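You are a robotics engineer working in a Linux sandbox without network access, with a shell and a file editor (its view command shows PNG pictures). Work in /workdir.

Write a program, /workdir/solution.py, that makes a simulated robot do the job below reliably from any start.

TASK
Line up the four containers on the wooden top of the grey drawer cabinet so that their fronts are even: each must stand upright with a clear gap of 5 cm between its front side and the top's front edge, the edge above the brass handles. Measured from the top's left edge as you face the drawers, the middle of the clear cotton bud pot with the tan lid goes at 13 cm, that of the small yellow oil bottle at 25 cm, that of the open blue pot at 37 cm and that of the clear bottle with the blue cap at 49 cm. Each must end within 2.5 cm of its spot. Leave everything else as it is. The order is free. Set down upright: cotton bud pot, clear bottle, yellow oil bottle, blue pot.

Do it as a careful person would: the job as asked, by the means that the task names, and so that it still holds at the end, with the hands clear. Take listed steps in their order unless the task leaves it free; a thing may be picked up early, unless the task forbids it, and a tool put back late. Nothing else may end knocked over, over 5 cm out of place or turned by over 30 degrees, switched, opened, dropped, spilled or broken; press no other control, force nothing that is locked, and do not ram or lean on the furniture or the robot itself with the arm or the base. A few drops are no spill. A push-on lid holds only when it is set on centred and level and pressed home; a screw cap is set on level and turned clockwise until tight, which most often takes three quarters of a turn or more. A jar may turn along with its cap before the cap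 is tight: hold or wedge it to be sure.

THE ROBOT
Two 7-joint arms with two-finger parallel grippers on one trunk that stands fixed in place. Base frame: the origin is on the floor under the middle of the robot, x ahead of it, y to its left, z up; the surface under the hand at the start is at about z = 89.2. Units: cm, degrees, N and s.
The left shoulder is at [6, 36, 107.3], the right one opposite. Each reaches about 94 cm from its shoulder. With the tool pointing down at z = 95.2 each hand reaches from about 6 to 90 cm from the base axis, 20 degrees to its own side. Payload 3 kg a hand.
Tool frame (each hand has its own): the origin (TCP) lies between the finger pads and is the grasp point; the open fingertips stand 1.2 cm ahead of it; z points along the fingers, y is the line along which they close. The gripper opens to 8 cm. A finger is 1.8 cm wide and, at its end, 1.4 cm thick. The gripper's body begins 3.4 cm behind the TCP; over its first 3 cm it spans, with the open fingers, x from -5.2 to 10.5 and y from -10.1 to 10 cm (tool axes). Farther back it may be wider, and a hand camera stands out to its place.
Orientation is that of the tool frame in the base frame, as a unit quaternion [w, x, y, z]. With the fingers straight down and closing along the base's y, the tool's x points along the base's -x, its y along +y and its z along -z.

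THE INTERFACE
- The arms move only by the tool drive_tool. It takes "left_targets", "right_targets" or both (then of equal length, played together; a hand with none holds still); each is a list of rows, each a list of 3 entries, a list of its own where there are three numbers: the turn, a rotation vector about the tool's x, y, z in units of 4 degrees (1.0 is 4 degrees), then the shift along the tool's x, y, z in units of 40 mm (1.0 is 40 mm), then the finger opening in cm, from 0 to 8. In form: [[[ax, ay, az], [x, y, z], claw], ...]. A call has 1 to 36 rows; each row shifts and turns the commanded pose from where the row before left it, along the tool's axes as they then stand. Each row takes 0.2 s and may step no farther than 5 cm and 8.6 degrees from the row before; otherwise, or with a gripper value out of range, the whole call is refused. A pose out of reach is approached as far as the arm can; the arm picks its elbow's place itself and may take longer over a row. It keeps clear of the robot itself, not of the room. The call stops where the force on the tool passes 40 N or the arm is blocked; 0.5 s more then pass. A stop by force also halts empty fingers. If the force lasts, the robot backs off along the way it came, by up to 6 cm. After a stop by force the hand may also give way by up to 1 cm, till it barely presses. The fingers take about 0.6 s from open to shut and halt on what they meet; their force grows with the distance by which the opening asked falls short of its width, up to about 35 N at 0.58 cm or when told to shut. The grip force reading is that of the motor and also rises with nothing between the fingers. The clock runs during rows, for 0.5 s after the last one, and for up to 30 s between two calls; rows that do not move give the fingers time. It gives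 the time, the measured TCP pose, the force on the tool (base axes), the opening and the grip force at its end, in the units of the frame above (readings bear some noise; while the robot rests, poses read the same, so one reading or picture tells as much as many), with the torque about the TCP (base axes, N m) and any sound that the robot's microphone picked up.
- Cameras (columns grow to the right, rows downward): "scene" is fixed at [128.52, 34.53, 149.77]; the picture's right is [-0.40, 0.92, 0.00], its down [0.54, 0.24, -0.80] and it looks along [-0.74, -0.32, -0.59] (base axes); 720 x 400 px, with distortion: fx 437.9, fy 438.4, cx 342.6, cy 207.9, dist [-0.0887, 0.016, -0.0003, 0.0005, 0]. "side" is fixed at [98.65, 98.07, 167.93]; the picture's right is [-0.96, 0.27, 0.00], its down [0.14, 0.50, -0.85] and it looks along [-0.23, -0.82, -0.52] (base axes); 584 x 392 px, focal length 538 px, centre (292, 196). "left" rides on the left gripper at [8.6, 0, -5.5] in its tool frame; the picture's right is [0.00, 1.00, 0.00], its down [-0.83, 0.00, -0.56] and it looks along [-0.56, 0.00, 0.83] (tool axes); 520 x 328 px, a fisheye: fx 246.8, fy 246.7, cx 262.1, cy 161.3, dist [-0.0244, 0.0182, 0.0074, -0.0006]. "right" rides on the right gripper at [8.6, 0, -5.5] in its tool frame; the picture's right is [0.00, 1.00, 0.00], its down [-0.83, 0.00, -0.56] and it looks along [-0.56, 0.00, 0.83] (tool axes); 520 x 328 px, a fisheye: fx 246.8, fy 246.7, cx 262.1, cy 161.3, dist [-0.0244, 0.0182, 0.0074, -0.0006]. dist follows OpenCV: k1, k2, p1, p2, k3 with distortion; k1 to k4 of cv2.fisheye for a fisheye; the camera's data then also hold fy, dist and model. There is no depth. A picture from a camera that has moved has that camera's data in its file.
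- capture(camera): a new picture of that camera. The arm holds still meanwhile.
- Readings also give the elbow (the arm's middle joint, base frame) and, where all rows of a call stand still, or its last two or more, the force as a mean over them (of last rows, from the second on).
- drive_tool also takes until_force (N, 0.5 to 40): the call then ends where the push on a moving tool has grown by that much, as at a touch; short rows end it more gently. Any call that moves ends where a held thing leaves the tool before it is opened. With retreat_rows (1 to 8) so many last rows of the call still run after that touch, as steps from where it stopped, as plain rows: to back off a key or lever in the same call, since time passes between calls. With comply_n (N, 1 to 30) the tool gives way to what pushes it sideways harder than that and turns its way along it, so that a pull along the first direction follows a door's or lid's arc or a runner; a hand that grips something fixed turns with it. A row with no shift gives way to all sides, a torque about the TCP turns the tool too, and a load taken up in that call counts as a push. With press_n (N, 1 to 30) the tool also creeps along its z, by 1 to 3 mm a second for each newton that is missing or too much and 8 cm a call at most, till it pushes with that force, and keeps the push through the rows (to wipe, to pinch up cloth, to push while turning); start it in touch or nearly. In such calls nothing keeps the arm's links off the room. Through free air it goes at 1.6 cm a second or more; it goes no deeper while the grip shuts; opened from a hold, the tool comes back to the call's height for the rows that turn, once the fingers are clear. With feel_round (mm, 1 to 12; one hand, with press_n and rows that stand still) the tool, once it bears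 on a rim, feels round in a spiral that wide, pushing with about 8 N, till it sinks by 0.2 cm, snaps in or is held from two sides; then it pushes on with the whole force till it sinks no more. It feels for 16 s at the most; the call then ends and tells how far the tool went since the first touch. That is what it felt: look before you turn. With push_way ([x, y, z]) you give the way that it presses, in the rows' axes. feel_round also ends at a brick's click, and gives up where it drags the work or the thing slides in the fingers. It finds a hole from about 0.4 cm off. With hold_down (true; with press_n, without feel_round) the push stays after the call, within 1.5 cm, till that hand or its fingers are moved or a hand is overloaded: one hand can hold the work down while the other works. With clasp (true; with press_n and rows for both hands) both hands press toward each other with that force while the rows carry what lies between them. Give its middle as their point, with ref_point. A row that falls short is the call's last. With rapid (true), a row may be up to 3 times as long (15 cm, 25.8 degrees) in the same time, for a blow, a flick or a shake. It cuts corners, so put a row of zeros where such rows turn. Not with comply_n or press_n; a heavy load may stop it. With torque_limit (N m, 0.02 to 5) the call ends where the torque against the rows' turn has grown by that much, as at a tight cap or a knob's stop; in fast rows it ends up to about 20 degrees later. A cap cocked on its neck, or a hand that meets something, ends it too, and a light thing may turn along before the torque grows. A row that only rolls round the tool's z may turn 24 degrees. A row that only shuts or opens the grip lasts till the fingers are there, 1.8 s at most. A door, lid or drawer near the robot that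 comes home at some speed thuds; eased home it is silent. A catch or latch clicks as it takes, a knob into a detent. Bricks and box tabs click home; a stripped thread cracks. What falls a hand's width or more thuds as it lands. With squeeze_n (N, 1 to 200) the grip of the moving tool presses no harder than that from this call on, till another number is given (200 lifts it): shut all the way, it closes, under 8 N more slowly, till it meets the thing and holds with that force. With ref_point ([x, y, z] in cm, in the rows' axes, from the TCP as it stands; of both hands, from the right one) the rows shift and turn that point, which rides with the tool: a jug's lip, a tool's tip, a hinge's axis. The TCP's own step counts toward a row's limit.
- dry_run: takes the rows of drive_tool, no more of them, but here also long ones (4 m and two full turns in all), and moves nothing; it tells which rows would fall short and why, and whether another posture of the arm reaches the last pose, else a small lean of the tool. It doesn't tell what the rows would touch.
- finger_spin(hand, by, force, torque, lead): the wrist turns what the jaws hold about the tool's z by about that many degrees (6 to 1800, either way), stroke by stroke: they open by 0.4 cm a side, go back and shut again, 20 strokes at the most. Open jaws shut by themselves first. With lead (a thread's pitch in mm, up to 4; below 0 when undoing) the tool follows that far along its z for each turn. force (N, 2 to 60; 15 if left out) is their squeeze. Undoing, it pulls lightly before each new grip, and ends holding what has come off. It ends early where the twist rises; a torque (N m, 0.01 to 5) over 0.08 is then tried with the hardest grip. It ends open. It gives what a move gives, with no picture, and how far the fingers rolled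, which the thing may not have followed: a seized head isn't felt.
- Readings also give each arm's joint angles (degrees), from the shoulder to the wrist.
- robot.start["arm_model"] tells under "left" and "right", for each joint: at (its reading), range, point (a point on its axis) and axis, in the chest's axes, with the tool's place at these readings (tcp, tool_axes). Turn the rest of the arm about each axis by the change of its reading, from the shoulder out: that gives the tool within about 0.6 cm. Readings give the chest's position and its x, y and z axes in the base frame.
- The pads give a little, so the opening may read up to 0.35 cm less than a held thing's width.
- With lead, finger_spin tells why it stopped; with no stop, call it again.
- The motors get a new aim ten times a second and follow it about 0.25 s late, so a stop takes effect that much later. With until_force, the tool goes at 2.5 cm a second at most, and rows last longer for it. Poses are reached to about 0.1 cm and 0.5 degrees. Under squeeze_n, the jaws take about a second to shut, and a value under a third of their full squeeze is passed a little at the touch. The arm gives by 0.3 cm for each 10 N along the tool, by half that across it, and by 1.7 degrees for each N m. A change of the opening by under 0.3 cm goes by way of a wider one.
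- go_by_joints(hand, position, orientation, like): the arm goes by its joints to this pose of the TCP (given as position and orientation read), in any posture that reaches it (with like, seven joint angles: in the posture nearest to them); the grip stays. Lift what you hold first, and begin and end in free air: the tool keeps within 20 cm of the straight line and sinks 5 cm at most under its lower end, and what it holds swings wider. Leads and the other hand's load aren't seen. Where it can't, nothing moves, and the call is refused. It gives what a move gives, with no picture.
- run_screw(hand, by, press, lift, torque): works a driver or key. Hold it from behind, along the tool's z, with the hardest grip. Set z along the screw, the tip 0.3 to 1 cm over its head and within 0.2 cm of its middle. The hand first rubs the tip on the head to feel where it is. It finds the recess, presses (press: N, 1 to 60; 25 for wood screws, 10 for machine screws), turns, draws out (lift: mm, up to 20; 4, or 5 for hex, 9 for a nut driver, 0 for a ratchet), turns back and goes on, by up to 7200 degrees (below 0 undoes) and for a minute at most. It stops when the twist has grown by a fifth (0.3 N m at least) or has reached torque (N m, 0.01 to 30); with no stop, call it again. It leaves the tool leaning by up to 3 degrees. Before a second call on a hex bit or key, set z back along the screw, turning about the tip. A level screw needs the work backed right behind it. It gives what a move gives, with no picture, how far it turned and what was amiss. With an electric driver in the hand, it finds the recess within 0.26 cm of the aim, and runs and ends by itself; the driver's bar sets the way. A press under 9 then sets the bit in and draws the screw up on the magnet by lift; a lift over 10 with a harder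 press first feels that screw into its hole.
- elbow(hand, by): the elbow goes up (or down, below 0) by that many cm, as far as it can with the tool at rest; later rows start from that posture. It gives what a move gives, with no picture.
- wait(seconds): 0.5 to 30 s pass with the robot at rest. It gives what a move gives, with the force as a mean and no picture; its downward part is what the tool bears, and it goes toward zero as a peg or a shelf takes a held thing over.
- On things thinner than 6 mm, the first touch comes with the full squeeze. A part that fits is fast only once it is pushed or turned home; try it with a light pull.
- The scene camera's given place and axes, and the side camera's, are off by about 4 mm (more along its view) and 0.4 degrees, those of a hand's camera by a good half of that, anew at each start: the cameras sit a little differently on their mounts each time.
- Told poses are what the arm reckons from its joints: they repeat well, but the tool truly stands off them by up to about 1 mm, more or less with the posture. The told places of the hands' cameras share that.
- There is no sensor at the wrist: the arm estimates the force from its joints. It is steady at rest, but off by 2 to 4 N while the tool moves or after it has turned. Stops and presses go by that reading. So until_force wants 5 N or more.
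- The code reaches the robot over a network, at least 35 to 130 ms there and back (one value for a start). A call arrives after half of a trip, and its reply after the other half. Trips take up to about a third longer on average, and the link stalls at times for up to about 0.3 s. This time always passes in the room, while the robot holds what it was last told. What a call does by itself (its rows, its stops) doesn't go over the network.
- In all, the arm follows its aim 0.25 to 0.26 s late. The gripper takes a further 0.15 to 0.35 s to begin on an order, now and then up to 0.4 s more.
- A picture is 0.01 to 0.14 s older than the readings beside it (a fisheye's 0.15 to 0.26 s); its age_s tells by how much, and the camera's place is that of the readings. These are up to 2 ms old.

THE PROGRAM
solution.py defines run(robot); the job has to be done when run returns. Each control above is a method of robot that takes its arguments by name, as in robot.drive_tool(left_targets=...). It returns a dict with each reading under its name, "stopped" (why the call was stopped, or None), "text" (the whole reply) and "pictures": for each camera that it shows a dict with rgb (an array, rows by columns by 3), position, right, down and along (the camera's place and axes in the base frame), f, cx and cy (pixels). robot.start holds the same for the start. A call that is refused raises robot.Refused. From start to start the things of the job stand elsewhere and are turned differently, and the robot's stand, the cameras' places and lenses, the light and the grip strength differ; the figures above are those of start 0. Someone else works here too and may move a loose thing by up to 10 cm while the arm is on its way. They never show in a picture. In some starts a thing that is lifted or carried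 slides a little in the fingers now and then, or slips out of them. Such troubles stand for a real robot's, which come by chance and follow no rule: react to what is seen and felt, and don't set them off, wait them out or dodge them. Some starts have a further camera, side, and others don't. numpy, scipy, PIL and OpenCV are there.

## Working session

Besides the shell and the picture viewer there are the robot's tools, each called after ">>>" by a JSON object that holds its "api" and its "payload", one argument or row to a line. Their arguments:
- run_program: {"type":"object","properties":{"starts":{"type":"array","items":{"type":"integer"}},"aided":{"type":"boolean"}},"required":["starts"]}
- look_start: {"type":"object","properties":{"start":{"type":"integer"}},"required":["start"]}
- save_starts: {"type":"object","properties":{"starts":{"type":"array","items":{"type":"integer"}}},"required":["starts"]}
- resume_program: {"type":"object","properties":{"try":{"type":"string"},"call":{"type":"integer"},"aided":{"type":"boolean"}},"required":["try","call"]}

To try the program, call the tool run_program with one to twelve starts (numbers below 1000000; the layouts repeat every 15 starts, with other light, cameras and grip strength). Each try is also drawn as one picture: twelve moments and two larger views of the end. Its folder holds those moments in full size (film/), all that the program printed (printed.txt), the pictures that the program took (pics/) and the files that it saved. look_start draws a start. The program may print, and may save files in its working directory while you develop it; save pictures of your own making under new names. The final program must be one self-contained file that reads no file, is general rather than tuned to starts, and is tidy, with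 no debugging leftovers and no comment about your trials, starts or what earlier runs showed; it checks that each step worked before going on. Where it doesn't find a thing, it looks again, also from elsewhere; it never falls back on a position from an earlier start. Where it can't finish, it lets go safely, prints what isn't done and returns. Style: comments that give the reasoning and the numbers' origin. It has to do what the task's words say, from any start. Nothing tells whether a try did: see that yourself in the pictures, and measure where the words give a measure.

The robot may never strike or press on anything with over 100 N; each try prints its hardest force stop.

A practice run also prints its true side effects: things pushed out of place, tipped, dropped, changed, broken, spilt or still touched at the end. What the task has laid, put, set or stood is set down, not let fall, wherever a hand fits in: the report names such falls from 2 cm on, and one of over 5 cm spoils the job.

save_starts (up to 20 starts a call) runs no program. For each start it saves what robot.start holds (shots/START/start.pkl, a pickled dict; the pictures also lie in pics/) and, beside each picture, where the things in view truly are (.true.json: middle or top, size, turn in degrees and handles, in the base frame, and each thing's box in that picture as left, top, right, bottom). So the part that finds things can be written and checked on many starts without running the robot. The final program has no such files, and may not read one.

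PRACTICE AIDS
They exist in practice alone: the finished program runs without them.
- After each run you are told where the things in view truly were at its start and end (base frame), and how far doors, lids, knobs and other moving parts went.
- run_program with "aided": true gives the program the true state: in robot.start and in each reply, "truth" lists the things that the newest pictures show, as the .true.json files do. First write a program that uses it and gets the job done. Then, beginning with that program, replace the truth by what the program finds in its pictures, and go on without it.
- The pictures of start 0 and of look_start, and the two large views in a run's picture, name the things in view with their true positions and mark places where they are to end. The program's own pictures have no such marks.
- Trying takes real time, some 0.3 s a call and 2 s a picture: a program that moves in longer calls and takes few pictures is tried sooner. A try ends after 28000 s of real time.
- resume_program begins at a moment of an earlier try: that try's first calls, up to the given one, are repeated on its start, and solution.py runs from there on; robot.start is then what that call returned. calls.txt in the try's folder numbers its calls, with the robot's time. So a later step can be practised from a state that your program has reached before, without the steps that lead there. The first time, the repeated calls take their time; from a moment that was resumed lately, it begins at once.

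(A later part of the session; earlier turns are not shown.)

>>> {"api": "run_program", "payload": {
  "starts": [4,5,9,12],
  "aided": true
}}

```text
start 4: the program ran to its end; ended at 196 s after 136 calls; force stops 0; side effects: none; picture: runs/019_start4/film.png
truly, at the start (base frame, cm): cotton bud pot middle [86.6, 15.4, 93.9], turned -26.0 degrees; spares cabinet top middle [78.4, -7.6, 88.1], turned -45.0 degrees; cleaning alcohol bottle middle [57.1, -0.8, 96.0], turned -173.0 degrees; yellow oil bottle middle [73.7, 6.0, 92.2], turned -138.0 degrees; blue tool pot middle [70.4, -11.1, 93.5], turned 140.0 degrees; cap middle [57.1, -0.8, 102.1], turned -173.0 degrees; top right parts cabinet drawer middle [83.7, -31.2, 112.5], slid to 0.0 (shut 0.0, open 12.5); middle right parts cabinet drawer middle [83.7, -31.2, 102.7], slid to 0.0 (shut 0.0, open 12.5); top middle parts cabinet drawer middle [92.9, -22.1, 112.5], slid to 0.0 (shut 0.0, open 12.5); middle middle parts cabinet drawer middle [92.9, -22.1, 102.7], slid to 0.0 (shut 0.0, open 12.5); bottom right parts cabinet drawer middle [83.7, -31.2, 93.0], slid to 0.0 (shut 0.0, open 12.5); bottom middle parts cabinet drawer middle [92.9, -22.1, 93.0], slid to 0.0 (shut 0.0, open 12.5); top left parts cabinet drawer middle [102.0, -13.0, 112.5], slid to 0.0 (shut 0.0, open 12.5); top spares cabinet drawer middle [72.5, -1.7, 77.9], slid to 0.0 (shut 0.0, open 47.5)
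truly, at the end (base frame, cm): cotton bud pot middle [76.7, 19.2, 93.9], turned -27.0 degrees; spares cabinet top middle [78.4, -7.6, 88.1], turned -45.0 degrees; cleaning alcohol bottle middle [50.9, -6.1, 96.0], turned -173.0 degrees; yellow oil bottle middle [66.6, 12.6, 92.2], turned -152.0 degrees; blue tool pot middle [59.5, 2.2, 93.5], turned 89.0 degrees; cap middle [50.9, -6.1, 102.1], turned -173.0 degrees; top right parts cabinet drawer middle [83.7, -31.2, 112.5], slid to 0.0 (shut 0.0, open 12.5)
truly, parts that move: top right parts cabinet drawer slides from 0 (shut) to 125 (open) mm: 0 at the start, 0 to 0 on the way, 0 at the end; middle right parts cabinet drawer slides from 0 (shut) to 125 (open) mm: 0 at the start, 0 to 0 on the way, 0 at the end; top middle parts cabinet drawer slides from 0 (shut) to 125 (open) mm: 0 at the start, 0 to 0 on the way, 0 at the end; middle middle parts cabinet drawer slides from 0 (shut) to 125 (open) mm: 0 at the start, 0 to 0 on the way, 0 at the end; bottom right parts cabinet drawer slides from 0 (shut) to 125 (open) mm: 0 at the start, 0 to 0 on the way, 0 at the end; bottom middle parts cabinet drawer slides from 0 (shut) to 125 (open) mm: 0 at the start, 0 to 0 on the way, 0 at the end; top left parts cabinet drawer slides from 0 (shut) to 125 (open) mm: 0 at the start, 0 to 0 on the way, 0 at the end; top spares cabinet drawer slides from 0 (shut) to 475 (open) mm: 0 at the start, 0 to 0 on the way, 0 at the end
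The yellow oil bottle: knocked. Looking again.
The cotton bud pot: it slid in the fingers. Looking again.
All four containers stand on their spots.

start 5: the program ran to its end; ended at 206 s after 144 calls; force stops 0; side effects: none; picture: runs/019_start5/film.png
truly, at the start (base frame, cm): cotton bud pot middle [77.4, 10.0, 93.9], turned -64.0 degrees; spares cabinet top middle [74.8, -4.1, 88.1], turned -45.0 degrees; cleaning alcohol bottle middle [49.4, -11.7, 96.0], turned -165.0 degrees; yellow oil bottle middle [67.0, 8.1, 92.2], turned 86.0 degrees; blue tool pot middle [69.4, -6.5, 93.5], turned -159.0 degrees; cap middle [49.4, -11.7, 102.1], turned -165.0 degrees; top right parts cabinet drawer middle [80.2, -27.7, 112.5], slid to 0.0 (shut 0.0, open 12.5); middle right parts cabinet drawer middle [80.2, -27.7, 102.7], slid to 0.0 (shut 0.0, open 12.5); top middle parts cabinet drawer middle [89.3, -18.6, 112.5], slid to 0.0 (shut 0.0, open 12.5); bottom right parts cabinet drawer middle [80.2, -27.7, 93.0], slid to 0.0 (shut 0.0, open 12.5); middle middle parts cabinet drawer middle [89.3, -18.6, 102.7], slid to 0.0 (shut 0.0, open 12.5); bottom middle parts cabinet drawer middle [89.3, -18.6, 93.0], slid to 0.0 (shut 0.0, open 12.5); top left parts cabinet drawer middle [98.5, -9.4, 112.5], slid to 0.0 (shut 0.0, open 12.5); middle left parts cabinet drawer middle [98.5, -9.4, 102.7], slid to 0.0 (shut 0.0, open 12.5)
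truly, at the end (base frame, cm): cotton bud pot middle [73.0, 22.4, 93.9], turned -66.0 degrees; spares cabinet top middle [74.8, -4.1, 88.1], turned -45.0 degrees; cleaning alcohol bottle middle [47.3, -2.9, 96.0], turned -164.0 degrees; yellow oil bottle middle [62.7, 15.8, 92.2], turned 75.0 degrees; blue tool pot middle [56.5, 5.8, 93.5], turned 167.0 degrees; cap middle [47.3, -2.9, 102.1], turned -164.0 degrees; top right parts cabinet drawer middle [80.2, -27.7, 112.5], slid to 0.0 (shut 0.0, open 12.5); middle right parts cabinet drawer middle [80.2, -27.7, 102.7], slid to 0.0 (shut 0.0, open 12.5)
truly, parts that move: top right parts cabinet drawer slides from 0 (shut) to 125 (open) mm: 0 at the start, 0 to 0 on the way, 0 at the end; middle right parts cabinet drawer slides from 0 (shut) to 125 (open) mm: 0 at the start, 0 to 0 on the way, 0 at the end; top middle parts cabinet drawer slides from 0 (shut) to 125 (open) mm: 0 at the start, 0 to 0 on the way, 0 at the end; bottom right parts cabinet drawer slides from 0 (shut) to 125 (open) mm: 0 at the start, 0 to 0 on the way, 0 at the end; middle middle parts cabinet drawer slides from 0 (shut) to 125 (open) mm: 0 at the start, 0 to 0 on the way, 0 at the end; bottom middle parts cabinet drawer slides from 0 (shut) to 125 (open) mm: 0 at the start, 0 to 0 on the way, 0 at the end; top left parts cabinet drawer slides from 0 (shut) to 125 (open) mm: 0 at the start, 0 to 0 on the way, 0 at the end; middle left parts cabinet drawer slides from 0 (shut) to 125 (open) mm: 0 at the start, 0 to 0 on the way, 0 at the end
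The yellow oil bottle: knocked. Looking again.
The cotton bud pot: it slid in the fingers. Looking again.
All four containers stand on their spots.

start 9: the program ran to its end; ended at 197 s after 138 calls; force stops 0; side effects: none; picture: runs/019_start9/film.png
truly, at the start (base frame, cm): cotton bud pot middle [84.8, 7.0, 93.9], turned 19.0 degrees; spares cabinet top middle [78.4, -7.6, 88.1], turned -45.0 degrees; cleaning alcohol bottle middle [60.7, -15.6, 96.0], turned -146.0 degrees; yellow oil bottle middle [73.0, 8.4, 92.2], turned -140.0 degrees; blue tool pot middle [73.1, -12.4, 93.5], turned -71.0 degrees; cap middle [60.7, -15.6, 102.1], turned -146.0 degrees; top right parts cabinet drawer middle [83.7, -31.2, 112.5], slid to 0.0 (shut 0.0, open 12.5); middle right parts cabinet drawer middle [83.7, -31.2, 102.7], slid to 0.0 (shut 0.0, open 12.5); top middle parts cabinet drawer middle [92.9, -22.1, 112.5], slid to 0.0 (shut 0.0, open 12.5); bottom right parts cabinet drawer middle [83.7, -31.2, 93.0], slid to 0.0 (shut 0.0, open 12.5)
truly, at the end (base frame, cm): cotton bud pot middle [76.4, 18.7, 93.9], turned 30.0 degrees; spares cabinet top middle [78.4, -7.6, 88.1], turned -45.0 degrees; cleaning alcohol bottle middle [50.9, -6.3, 96.0], turned -146.0 degrees; yellow oil bottle middle [66.4, 12.0, 92.2], turned -149.0 degrees; blue tool pot middle [59.4, 2.0, 93.5], turned -16.0 degrees; cap middle [50.9, -6.3, 102.1], turned -146.0 degrees; top right parts cabinet drawer middle [83.7, -31.2, 112.5], slid to 0.0 (shut 0.0, open 12.5)
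truly, parts that move: top right parts cabinet drawer slides from 0 (shut) to 125 (open) mm: 0 at the start, 0 to 0 on the way, 0 at the end; middle right parts cabinet drawer slides from 0 (shut) to 125 (open) mm: 0 at the start, 0 to 0 on the way, 0 at the end; top middle parts cabinet drawer slides from 0 (shut) to 125 (open) mm: 0 at the start, 0 to 0 on the way, 0 at the end; bottom right parts cabinet drawer slides from 0 (shut) to 125 (open) mm: 0 at the start, 0 to 0 on the way, 0 at the end; top spares cabinet drawer slides from 0 (shut) to 475 (open) mm: 0 at the start, 0 to 0 on the way, 0 at the end; middle middle parts cabinet drawer slides from 0 (shut) to 125 (open) mm: 0 at the start, 0 to 0 on the way, 0 at the end; top left parts cabinet drawer slides from 0 (shut) to 125 (open) mm: 0 at the start, 0 to 0 on the way, 0 at the end; middle left parts cabinet drawer slides from 0 (shut) to 125 (open) mm: 0 at the start, 0 to 0 on the way, 0 at the end
The yellow oil bottle: knocked. Looking again.
The cotton bud pot: it is not where it was. Looking again.
All four containers stand on their spots.

start 12: the program ran to its end; ended at 176 s after 114 calls; force stops 0; side effects: none; picture: runs/019_start12/film.png
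truly, at the start (base frame, cm): cotton bud pot middle [88.9, 14.7, 93.9], turned 148.0 degrees; spares cabinet top middle [85.4, -7.6, 88.1], turned -45.0 degrees; cleaning alcohol bottle middle [64.3, -12.1, 96.0], turned 114.0 degrees; yellow oil bottle middle [76.0, 5.1, 92.2], turned -93.0 degrees; blue tool pot middle [77.3, -7.5, 93.5], turned -142.0 degrees; cap middle [64.3, -12.1, 102.1], turned 114.0 degrees; top right parts cabinet drawer middle [90.8, -31.2, 112.5], slid to 0.0 (shut 0.0, open 12.5); middle right parts cabinet drawer middle [90.8, -31.2, 102.7], slid to 0.0 (shut 0.0, open 12.5); top middle parts cabinet drawer middle [99.9, -22.1, 112.5], slid to 0.0 (shut 0.0, open 12.5); bottom right parts cabinet drawer middle [90.8, -31.2, 93.0], slid to 0.0 (shut 0.0, open 12.5); middle middle parts cabinet drawer middle [99.9, -22.1, 102.7], slid to 0.0 (shut 0.0, open 12.5)
truly, at the end (base frame, cm): cotton bud pot middle [83.6, 19.4, 93.9], turned 148.0 degrees; spares cabinet top middle [85.4, -7.6, 88.1], turned -45.0 degrees; cleaning alcohol bottle middle [58.0, -6.0, 96.0], turned 114.0 degrees; yellow oil bottle middle [73.3, 12.6, 92.2], turned -86.0 degrees; blue tool pot middle [66.6, 2.4, 93.5], turned -88.0 degrees; cap middle [58.0, -6.0, 102.1], turned 114.0 degrees
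truly, parts that move: top right parts cabinet drawer slides from 0 (shut) to 125 (open) mm: 0 at the start, 0 to 0 on the way, 0 at the end; middle right parts cabinet drawer slides from 0 (shut) to 125 (open) mm: 0 at the start, 0 to 0 on the way, 0 at the end; top middle parts cabinet drawer slides from 0 (shut) to 125 (open) mm: 0 at the start, 0 to 0 on the way, 0 at the end; bottom right parts cabinet drawer slides from 0 (shut) to 125 (open) mm: 0 at the start, 0 to 0 on the way, 0 at the end; middle middle parts cabinet drawer slides from 0 (shut) to 125 (open) mm: 0 at the start, 0 to 0 on the way, 0 at the end; top spares cabinet drawer slides from 0 (shut) to 475 (open) mm: 0 at the start, 0 to 0 on the way, 0 at the end; second spares cabinet drawer slides from 0 (shut) to 475 (open) mm: 0 at the start, 0 to 0 on the way, 0 at the end; bottom middle parts cabinet drawer slides from 0 (shut) to 125 (open) mm: 0 at the start, 0 to 0 on the way, 0 at the end
The yellow oil bottle: knocked. Looking again.
All four containers stand on their spots.
```

```bash
cd /workdir && ls runs | tail -20 && for d in runs/019_*; do echo "== $d"; ls $d | head -20; cat $d/printed.txt | tail -30; done
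```

```text
015_start44
015_start45
016_start30
016_start44
016_start45
017_start10
017_start26
017_start45
018_start150
018_start151
018_start152
018_start153
018_start154
018_start155
018_start156
018_start157
019_start12
019_start4
019_start5
019_start9
== runs/019_start12
calls.txt
film
film.png
log.txt
pics
printed.txt
saved.pkl
solution.py
The yellow oil bottle: knocked. Looking again.
All four containers stand on their spots.
== runs/019_start4
calls.txt
film
film.png
log.txt
pics
printed.txt
saved.pkl
solution.py
The yellow oil bottle: knocked. Looking again.
The cotton bud pot: it slid in the fingers. Looking again.
All four containers stand on their spots.
== runs/019_start5
calls.txt
film
film.png
log.txt
pics
printed.txt
saved.pkl
solution.py
The yellow oil bottle: knocked. Looking again.
The cotton bud pot: it slid in the fingers. Looking again.
All four containers stand on their spots.
== runs/019_start9
calls.txt
film
film.png
log.txt
pics
printed.txt
saved.pkl
solution.py
The yellow oil bottle: knocked. Looking again.
The cotton bud pot: it is not where it was. Looking again.
All four containers stand on their spots.
```

```bash
cd /workdir && cat src/a_head.py src/b1_view.py
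```

```text
"""Line up four containers along the front edge of the drawer cabinet's wooden top.

Both hands go to parking places from which their cameras overlook the cabinet. From there the program
measures the top's edges, and then repeats one round until it sees all four containers on their spots:
find the containers, plan a move, check the plan from close by, grip, carry, set down, park.
A step that fails ends only its round: the container is set down and the next round begins with new pictures.
If the narrow oil bottle has fallen over, a round or two stand it up again.

Units are cm, degrees and N. A "height" is measured from the top's surface. A hand's pose is
[x, y, z, yaw, tilt]: the fingers close along a level line and lean by tilt from straight down toward the
direction yaw. A container gripped so stays upright for as long as the tilt stays the same.
"""
import contextlib
import functools
from dataclasses import dataclass

import cv2
import numpy as np
from scipy import ndimage
from scipy.spatial.transform import Rotation

# ---------------------------------------------------------------- the task

TOP_Z = 89.2     # the work surface, from the robot's description
FRONT_GAP = 5.0  # from the task


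@dataclass(frozen=True)
class Container:
    """A round container; all figures but from_left follow from its own measures."""
    name: str
    from_left: float   # where the task wants its middle
    solids: tuple      # (radius, height) of the cylinders, standing on the top, that enclose it
    grip_width: float  # its width where it is gripped
    grip_depth: float  # how far under its highest point that is
    opening: float     # a good cm to spare on each side, where the gripper's 8 cm allow it
    squeeze: float     # 12 N are three times the weight of the clear bottle if it were full

    @property
    def radius(self):
        return self.solids[0][0]

    @property
    def height(self):
        return self.solids[-1][1]


BUDS = Container("cotton bud pot", 13.0, ((3.7, 9.5),), 7.3, 1.1, 8.0, 12.0)  # held by its lid, the widest part
POT = Container("blue pot", 37.0, ((3.55, 8.5),), 7.0, 2.0, 8.0, 12.0)  # held from outside, under its rim
BOTTLE = Container("clear bottle", 49.0, ((3.5, 10.0), (2.35, 14.2)), 4.6, 1.3, 7.5, 12.0)  # held by its cap
# The oil bottle tips easily, so it is held as low as the palm allows and with under 8 N, at which the jaws shut slowly.
OIL = Container("yellow oil bottle", 25.0, ((1.2, 4.3), (0.4, 6.0)), 2.4, 3.0, 5.0, 6.0)
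FALLEN = Container("fallen oil bottle", 25.0, ((3.2, 2.4),), 2.4, 0.7, 5.0, 6.0)  # takes its place while it lies flat
CONTAINERS = (BUDS, OIL, POT, BOTTLE)

HANDS = ("left", "right")
# 37 cm over the surface a fisheye takes in the whole top. The two hands look at right angles to each other,
# so that what is hidden from one shows to the other, and stand far enough out to leave each other room to work.
PARKED = {"left": np.array([54.0, 33.0, 126.0, -50.0, 20.0]),
          "right": np.array([43.0, -34.0, 126.0, 40.0, 20.0])}
FULL_OPENING, FINGERTIP, PALM = 8.0, 1.2, 3.4  # from the robot's description; the last two count from the TCP


def other_hand(hand):
    return HANDS[1 - HANDS.index(hand)]


def without(places, item):
    return {other: at for other, at in places.items() if other is not item}


def distance(a, b):
    return np.linalg.norm(np.subtract(a, b), axis=-1)


def unit(vectors):
    return vectors / (np.linalg.norm(vectors, axis=-1, keepdims=True) + 1e-9)


def heading(yaw):
    angle = np.radians(yaw)
    return np.stack([np.cos(angle), np.sin(angle)], -1)


def wrapped(angle):
    return (angle + 180.0) % 360.0 - 180.0


def grid(*axes):
    """Every combination of the given coordinates, as points along the last axis."""
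    return np.stack(np.meshgrid(*axes, indexing="ij"), -1)


def at_height(xy, height):
    """Points in the base frame, that high over the top."""
    xy = np.asarray(xy)
    return np.concatenate([xy, np.broadcast_to(TOP_Z + height, xy.shape[:-1])[..., None]], -1)


def tool_rotation(yaw, tilt):
    return Rotation.from_euler("ZY", [yaw, 180.0 - tilt], degrees=True)


@dataclass
class Top:
    """The wooden top. Facing the drawers, u runs to the right from its left edge and v back from its front edge."""
    corner: np.ndarray  # the front left one
    yaw: float          # the direction of v
    width: float
    free_depth: float   # the v at which the small parts cabinet on its back end begins

    @property
    def axes(self):
        return np.array([heading(self.yaw - 90.0), heading(self.yaw)])

    def to_base(self, uv):
        return self.corner + np.asarray(uv) @ self.axes

    def from_base(self, xy):
        return (np.asarray(xy) - self.corner) @ self.axes.T

    def spot(self, item):
        """The gap is to the container's front side, so its middle lies a radius farther back."""
        return self.to_base([item.from_left, FRONT_GAP + item.radius])


# ---------------------------------------------------------------- pictures

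def ramp(value, zero_at, one_at):
    return np.clip((value - zero_at) / (one_at - zero_at), 0.0, 1.0)


def sample(image, pixels):
    """The image's values at these (column, row) pairs; 0 outside it. OpenCV takes under 32767 at a time."""
    flat = np.float32(pixels).reshape(-1, 1, 2)
    values = np.concatenate([cv2.remap(image, flat[k:k + 30000], None, cv2.INTER_LINEAR)
                             for k in range(0, len(flat), 30000)])
    return values.reshape(pixels.shape[:-1] + image.shape[2:])


def best_offset(score, reach, rounds, count):
    """The offset within +-reach that has the best score(offsets, grid step), by ever finer grids, and that score."""
    reach = np.array(reach, float)
    best = np.zeros(len(reach))
    for _ in range(rounds):
        offsets = best + grid(*[np.linspace(-r, r, count if r else 1) for r in reach]).reshape(-1, len(reach))
        steps = 2 * reach / (count - 1)
        scores = score(offsets, steps.max())
        best, reach = offsets[np.argmax(scores)], 1.5 * steps
    return best, scores.max()


class Camera:
    """What stays the same from one picture of a hand camera to the next."""

    def __init__(self, picture, tool_position, tool_turn):
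        self.mount = tool_turn.inv().apply(picture["position"] - tool_position)
        self.mount_axes = tool_turn.inv().apply([picture["right"], picture["down"], picture["along"]])
        self.shift = np.zeros(3)  # from its told place to its true one, along its own axes
        self.wood = None          # the tone in which it shows the wooden top

    def calibrate(self, views):
        """Find the camera's true place from where it shows the fingers.

        The told place is off by 2 to 3 mm, and the widest lid leaves just 3 mm beside each finger. Two edges
        of each black pad stand out against the light finger behind it, 0.9 cm outside the jaw: one along the
        finger at x = 0.87, one across it at z = -0.55.
        """
        seams = np.array([seam.reshape(-1, 3) for side in (-1, 1) for seam in (
            grid([0.87], [side], np.linspace(-0.4, 0.95, 10)), grid(np.linspace(-0.72, 0.72, 10), [side], [-0.55]))])

        def contrast(shifts, step):
            outward = max(1.2, 15.0 * step) * seams[..., 1:2] * [1.0, 0.0]  # a good half step, at 25 px a cm
            total = 0.0
            for view in views:
                pixels = view.project_tool(seams * [1.0, view.opening / 2 + 0.9, 1.0], shifts[:, None, None])
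                brightness = np.exp(view.tone[..., 2])
                rise = sample(brightness, pixels + outward) - sample(brightness, pixels - outward)
                total += np.sqrt(np.maximum(rise.mean(2), 0)).mean(1)  # the root makes all four edges count
            return total

        self.shift, _ = best_offset(contrast, (1.0, 1.0, 1.2), 3, 17)


class View:
    """One picture of a hand camera, taken with the fingers at the given opening."""

    def __init__(self, picture, camera, opening):
        self.picture, self.camera, self.opening = picture, camera, opening
        self.axes = np.array([picture["right"], picture["down"], picture["along"]])
        # In logarithms, a colour's ratios stay the same in light and shade. The blur and the 6 calm the grain.
        red, green, blue = cv2.split(np.log(cv2.GaussianBlur(np.float32(picture["rgb"]), (0, 0), 0.8) + 6.0))
        self.tone = cv2.merge([red - green, green - blue, green])
        self.warmth = red - blue
        # The fisheye's picture ends in black 1.07 focal lengths from its centre.
        rows, columns = np.indices(green.shape)
        self.lit = np.float32(np.hypot(columns - picture["cx"], rows - picture["cy"]) < 1.07 * picture["f"])

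    @property
    def position(self):
        return self.picture["position"] + self.camera.shift @ self.axes

    def to_pixels(self, local):
        """OpenCV's fisheye model, with what lies behind the camera kept well outside the picture."""
        x, y, z = np.moveaxis(local, -1, 0)
        lens = self.picture
        off_axis = np.hypot(x, y) + 1e-9
        angle = np.minimum(np.arctan2(off_axis, z), 2.0)
        scale = angle * np.polyval([*lens["dist"][::-1], 1.0], angle ** 2) / off_axis
        return np.stack([lens["f"] * scale * x + lens["cx"], lens["fy"] * scale * y + lens["cy"]], -1)

    def project(self, points):
        return self.to_pixels((points - self.position) @ self.axes.T)

    def project_tool(self, points, shift=None):
        local = (points - self.camera.mount) @ self.camera.mount_axes.T
        return self.to_pixels(local - (self.camera.shift if shift is None else shift))

    def clear(self):
        """1 where the picture shows the room, 0 on the hand's own palm, fingertips and the fingers' slanted roots."""
        jaw = self.opening / 2
        parts = [grid([-3.0, 2.0], [y, y + 2.0], [-PALM]) for y in np.arange(-11.0, 11.0, 2.0)]
        for side in (-1, 1):
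            tip = grid([-1.0, 1.0], [side * (jaw - 0.1), side * (jaw + 1.7)], [-0.65, FINGERTIP])
            root = grid([-1.15, 1.15], [side * (jaw + 0.8), side * (jaw + 2.9)], [-2.0, -4.0])
            parts += [tip, np.concatenate([tip[:, :, :1], root], 2)]
        clear = self.lit.copy()
        for part in parts:
            cv2.fillConvexPoly(clear, cv2.convexHull(np.int32(self.project_tool(part.reshape(-1, 3)).round())), 0.0)
        return clear

    def like(self):
        """For each colour, how much each pixel looks like it, from 0 to 1.

        Colours count from the wood's, which takes out the cast of lamp and camera. As (redder, yellower) the tan
        lid lies at (0, 0.05), grey at (-0.19, -0.31), the yellow at (0, 0.4 and more), the blue pot ("teal") at
        (-0.5, -0.6) and the blue cap at (-0.45, -0.9); the ramps part them about halfway. At their rims the lid
        and the blue pot fade toward grey, which "warm" and "cool" still take in.
        """
        redder, yellower, _ = cv2.split(self.tone - self.camera.wood)
        bluish = ramp(redder, -0.26, -0.33)
        violet = ramp(yellower - 0.6 * redder, -0.42, -0.50)
        return {"tan": ramp(np.hypot(redder, 0.7 * (yellower - 0.03)), 0.17, 0.09),
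                "grey": ramp(np.hypot(redder + 0.19, 0.7 * (yellower + 0.31)), 0.16, 0.09) * self.clear,
                "yellow": ramp(yellower, 0.17, 0.35),
                "teal": bluish * (1 - violet),
                "blue": bluish * violet,
                "warm": ramp(redder + yellower, -0.45, -0.15),
                "cool": ramp(redder, -0.03, -0.25) * (1 - bluish * violet)}
```

```bash
cd /workdir && cat src/b2_find.py
```

```text
# ---------------------------------------------------------------- finding the top

TOP_THICKNESS = 2.2  # of the wooden slab
HANDLE_LEDGE = 1.2   # by which the handles of the small parts cabinet overhang its foot


def wooden_patch(views):
    """The places at the top's height, on a grid of 1 cm, that look wooden in all views."""
    plan = grid(np.arange(15.0, 140.0), np.arange(-80.0, 80.0))
    votes = 0.0
    for view in views:
        # The hand's palm serves as a grey card: wood is warmer than it by about 0.5.
        palm = view.project_tool(grid([0.0, 0.5, 1.0], np.linspace(-6.0, 6.0, 25), [-PALM]))
        grey = np.median(sample(view.warmth, palm)[sample(view.lit, palm) > 0.99])
        votes += sample(view.clear * (view.warmth > grey + 0.24), view.project(at_height(plan, 0.0)))
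    wooden = ndimage.binary_opening(votes > 0.7 * len(views), iterations=2)
    # The containers hide strips of the top, so pieces up to two containers' widths apart belong together.
    labels = ndimage.label(ndimage.binary_dilation(wooden, iterations=8))[0][wooden]
    return plan[wooden][labels == np.argmax(np.bincount(labels, minlength=1))]


def box_round(patch, yaw):
    """The rectangle round the patch that is turned by yaw."""
    axes = Top(np.zeros(2), yaw, 0.0, 0.0)
    low, high = np.percentile(axes.from_base(patch), [0.5, 99.5], axis=0)
    return Top(axes.to_base(low), yaw, *(high - low))


def snugness(patch, top):
    """How much of the patch lies right along the rectangle's sides."""
    uv = top.from_base(patch)
    return np.sum(np.abs([uv, uv - [top.width, top.free_depth]]) < 1.5)


def handle_evidence(views, top):
    """How much more brass shows down the middle of the face under this front edge than toward its sides."""
    strips = top.width / 2 + np.array([-3.0, 0.0, 3.0, -18.0, -14.0, 14.0, 18.0])  # three on the handles, four beside
    face = grid(strips, [0.0], np.arange(-50.0, -5.0, 0.5))
    face = at_height(top.to_base(face[..., :2]), face[..., 2])
    best = 0.0
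    for view in views:
        if top.from_base(view.position[:2])[1] < -8.0:  # only a camera well in front of the face sees it
            brass = sample(np.maximum(view.like["tan"], view.like["yellow"]), view.project(face))
            best = max(best, brass[:3].mean() - brass[3:].mean())
    return best


def edge_line(views, ends, thickness):
    """Move a line that has the wood on its left onto the wood's border, by up to 5 cm. Gives its ends and a score."""
    outward = unit(ends[1] - ends[0])[::-1] * [1, -1]
    along = np.linspace([1.0, 0.0], [0.0, 1.0], 40)

    def contrast(shifts, step):
        line = along @ (ends + shifts[..., None] * outward)
        span = max(0.4, step) * outward
        total = 0.0
        for view in views:
            # A camera outside the edge sees the slab's side too, so for it the wood ends at the lower edge.
            height = -thickness if (view.position[:2] - ends[0]) @ outward > 0 else 0.0
            within, inside, outside, beyond = (view.project(at_height(line + k * span, height)) for k in (-2, -1, 1, 2))
            border = sample(view.like["tan"], within) * sample((1 - view.like["tan"]) * view.clear, beyond)
            drop = sample(view.warmth, inside) - sample(view.warmth, outside)
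            total += (border * np.tanh(2.0 * drop)).mean(1)
        return total

    shifts, score = best_offset(contrast, (5.0, 5.0), 3, 17)
    return ends + shifts[:, None] * outward, score


def find_top(views):
    """Measure the top, and teach the cameras its colour. Gives None where the views leave doubt."""
    patch = wooden_patch(views)
    if len(patch) < 600:  # the row alone needs 53 by 12 cm
        return None
    for view in views:
        view.camera.wood = np.median(sample(view.tone, view.project(at_height(patch, 0.0))), axis=0)
    square = max(range(90), key=lambda yaw: snugness(patch, box_round(patch, yaw)))
    rough = max((box_round(patch, square + turn) for turn in (-180, -90, 0, 90)),
                key=lambda option: handle_evidence(views, option))

    # The front edge gives the direction. Of the sides, only the front 30 cm are sure to be in plain sight.
    (a, b), front_score = edge_line(views, rough.to_base([[3.0, 0.0], [rough.width - 3.0, 0.0]]), TOP_THICKNESS)
    left, left_score = edge_line(views, rough.to_base([[0.0, 30.0], [0.0, 3.0]]), TOP_THICKNESS)
    right, right_score = edge_line(views, rough.to_base([[rough.width, 3.0], [rough.width, 30.0]]), TOP_THICKNESS)
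    top = Top(a, np.degrees(np.arctan2(b[0] - a[0], a[1] - b[1])), rough.width, rough.free_depth)
    top.corner = top.to_base([top.from_base(left)[:, 0] @ [0.3, 0.7], 0.0])  # the left edge beside the row
    top.width = top.from_base(right)[:, 0].mean()

    # The parts cabinet begins where, going back along the middle, no view shows wood any more.
    depths = np.arange(0.0, 70.0)
    middle = at_height(top.to_base(grid(top.width * np.linspace(0.25, 0.75, 30), depths)), 0.0)
    bare = np.max([sample(view.like["tan"], view.project(middle)) for view in views], axis=0).mean(0)
    depth = depths[np.argmax(np.cumsum(bare - 0.4))]
    back, back_score = edge_line(views, top.to_base([[0.75 * top.width, depth], [0.25 * top.width, depth]]), 0.0)
    top.free_depth = top.from_base(back)[:, 1].mean() - HANDLE_LEDGE

    # Real handles and edges score 0.4 and more, chance next to nothing.
    sure = min(handle_evidence(views, top), front_score, left_score, right_score, back_score) > 0.15
    return top if sure and top.width > BOTTLE.from_left + BOTTLE.radius else None


# ---------------------------------------------------------------- finding the containers

@dataclass(frozen=True)
class Look:
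    """The opaque, coloured part by which a container is found."""
    colour: str
    rim_colour: str
    rings: tuple          # (radius, height) of the circles that span that part
    filling: tuple = ()   # (radius, from height, to height) of grey contents under it
    shading: float = 0.0  # the weight of brightness at its outline, for a part that has the wood's own colour


LOOKS = {BUDS: Look("tan", "warm", ((3.67, 8.47), (3.67, 9.5)), (2.3, 0.8, 4.5), 3.0),
         OIL: Look("yellow", "yellow", ((1.16, 2.2), (1.16, 3.85), (0.5, 4.6))),
         POT: Look("teal", "cool", ((2.9, 0.0), (3.22, 0.6), (3.5, 8.5))),
         BOTTLE: Look("blue", "blue", ((2.29, 11.6), (2.29, 14.12)))}
# An outline in plain sight matches to about 0.6; these stand for half and for two thirds of one.
FAIR_MATCH, SURE_MATCH = 0.28, 0.42


def presence(view, item, xy):
    """How well the colours in the view agree with the container standing at each of these places, from 0 to 1."""
    look = LOOKS[item]
    xy = np.asarray(xy)[..., None, :]
    toward = unit(view.position[:2] - xy)
    aside = toward[..., ::-1] * [1, -1]

    def share(colour, points, heights):
        probes = np.array([[*point, height] for point in points for height in heights])
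        probes = at_height(xy + probes[:, :1] * aside + probes[:, 1:2] * toward, probes[:, 2])
        return sample(view.like[colour], view.project(probes)).mean(-1)

    radius, low, high = max(look.rings)[0], look.rings[0][1], look.rings[-1][1]
    heights = low + (high - low) * np.array([0.2, 0.5, 0.8])
    inside = share(look.colour, 0.75 * radius * heading(np.arange(0.0, 360.0, 45.0)), heights)
    if look.filling:  # bare wood is as tan as the lid, but has no cotton buds under it
        radius, low, high = look.filling
        return inside * share("grey", 0.8 * radius * heading(np.linspace(20.0, 160.0, 5)), np.linspace(low, high, 4))
    return inside * (1.0 - share(look.colour, [[-radius - 1.0, 0.0], [radius + 1.0, 0.0]], heights))


def outline(view, item, at):
    """Evenly spaced points in space that make the coloured part's outline, and the way outward in the picture."""
    circle = heading(np.arange(0.0, 360.0, 4.0))
    points = np.vstack([at_height(at[:2] + radius * circle, at[2] + height) for radius, height in LOOKS[item].rings])
    pixels = view.project(points)
    hull = cv2.convexHull(np.float32(pixels), returnPoints=False).ravel()
    hull = np.append(hull, hull[0])
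    marks = np.cumsum([0.0, *distance(pixels[hull[1:]], pixels[hull[:-1]])])
    even = np.linspace(0.0, marks[-1], 72, endpoint=False)
    points = np.column_stack([np.interp(even, marks, column) for column in points[hull].T])
    pixels = view.project(points)
    return points, unit(np.roll(pixels, -1, 0) - np.roll(pixels, 1, 0))[:, ::-1] * [1, -1]


def fit_outline(views, item, at, reach):
    """Shift an upright container from at = (x, y, height) till its outline lies on edges with its colour inside.

    Gives its place and the match, from 0 to 1.
    """
    look = LOOKS[item]
    weights = np.float32([4.0, 3.0, look.shading]) / 1.5  # the step from wood to grey comes to 0.8
    at = np.array(at, float)

    def match(offsets, step):
        total = 0.0
        for view in views:
            points, outward = outline(view, item, at)
            pixels = view.project(points + offsets[:, None])
            # Compare across most of a grid step, so that no edge falls between two offsets.
            per_cm = view.picture["f"] / distance(points.mean(0), view.position)
            span = max(1.5, max(0.7 * step, 0.08) * per_cm) * outward
            change = (sample(view.tone, pixels - span) - sample(view.tone, pixels + span)) * weights
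            total += (sample(view.like[look.rim_colour], pixels - 1.5 * span) * sample(view.lit, pixels + span)
                      * np.tanh(np.linalg.norm(change, axis=-1))).mean(1)
        return total / len(views)

    for scale in (1.0, 0.35, 0.12):  # the outline is drawn anew for each finer grid
        offset, score = best_offset(match, scale * np.array(reach), 1, 11)
        at += offset
    return at, score


def locate(views, item, top):
    """Search the whole top for the container. Gives the best of three candidates: its match and its place."""
    margin = item.radius - 1.0
    places = top.to_base(grid(np.arange(margin, top.width - margin, 0.7),
                              np.arange(margin, top.free_depth + 4.0, 0.7)).reshape(-1, 2))
    scores = np.array([presence(view, item, places) for view in views])
    candidates = [(0.0, None)]
    for _ in range(3):
        best = np.argmax(np.sum(scores ** 2, axis=0))  # squared, as one clear sight outweighs two faint ones
        showing = [view for view, score in zip(views, scores[:, best]) if score > 0.5]
        if showing:
            at, match = fit_outline(showing, item, [*places[best], 0.0], (2.0, 2.0, 0.0))
            candidates.append((match * max(presence(view, item, at[:2]) for view in showing), at[:2]))
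        scores[:, distance(places, places[best]) < 6.0] = 0.0
    return max(candidates, key=lambda candidate: candidate[0])


# ---------------------------------------------------------------- telling a fallen oil bottle from a standing one

# (radius, distance from its middle toward the nozzle) of circles on its white foot and on its yellow head.
OIL_PARTS = {"grey": ((1.16, -2.85), (1.16, -1.9), (1.16, -1.0)),
             "yellow": ((1.16, -0.6), (1.16, 0.1), (1.16, 0.8), (0.3, 1.9))}


def oil_match(view, middles, axes):
    """How well the oil bottle's near side has its colours, with its middle at these points and along these axes."""
    aside = unit(np.cross(axes, view.position - middles))
    facing = np.cross(aside, axes)
    match = 1.0
    for colour, rings in OIL_PARTS.items():
        probes = np.array([middles + along * axes + radius * (cos * facing + sin * aside)
                           for radius, along in rings for cos, sin in heading([-55.0, 0.0, 55.0])])
        match *= sample(view.like[colour], view.project(probes)).mean(0)
    return match


def fit_oil(views, near, fallen):
    """The oil bottle's best (x, y, direction of the nozzle) within 4 cm, and the sum of its matches in the views."""
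    def match(offsets, _):
        middles = at_height(near + offsets[:, :2], OIL.radius if fallen else OIL.height / 2)
        axes = np.pad(heading(offsets[:, 2]), ((0, 0), (0, 1))) if fallen else np.array([0.0, 0.0, 1.0])
        return sum(oil_match(view, middles, axes) for view in views)

    offset, score = best_offset(match, (4.0, 4.0, 180.0 * fallen), 2, 21)
    return offset + [*near, 0.0], score


def find_fallen(views, near):
    """The oil bottle's (x, y, direction of the nozzle) if the views show it lying near this place, else None."""
    lying, match = fit_oil(views, near, fallen=True)
    _, upright_match = fit_oil(views, near, fallen=False)
    # A lying bottle gets 0.7 or more from one plain view, and anything grey beside a standing one up to 0.25.
    return lying if match > max(upright_match, 0.25) + 0.3 else None
```

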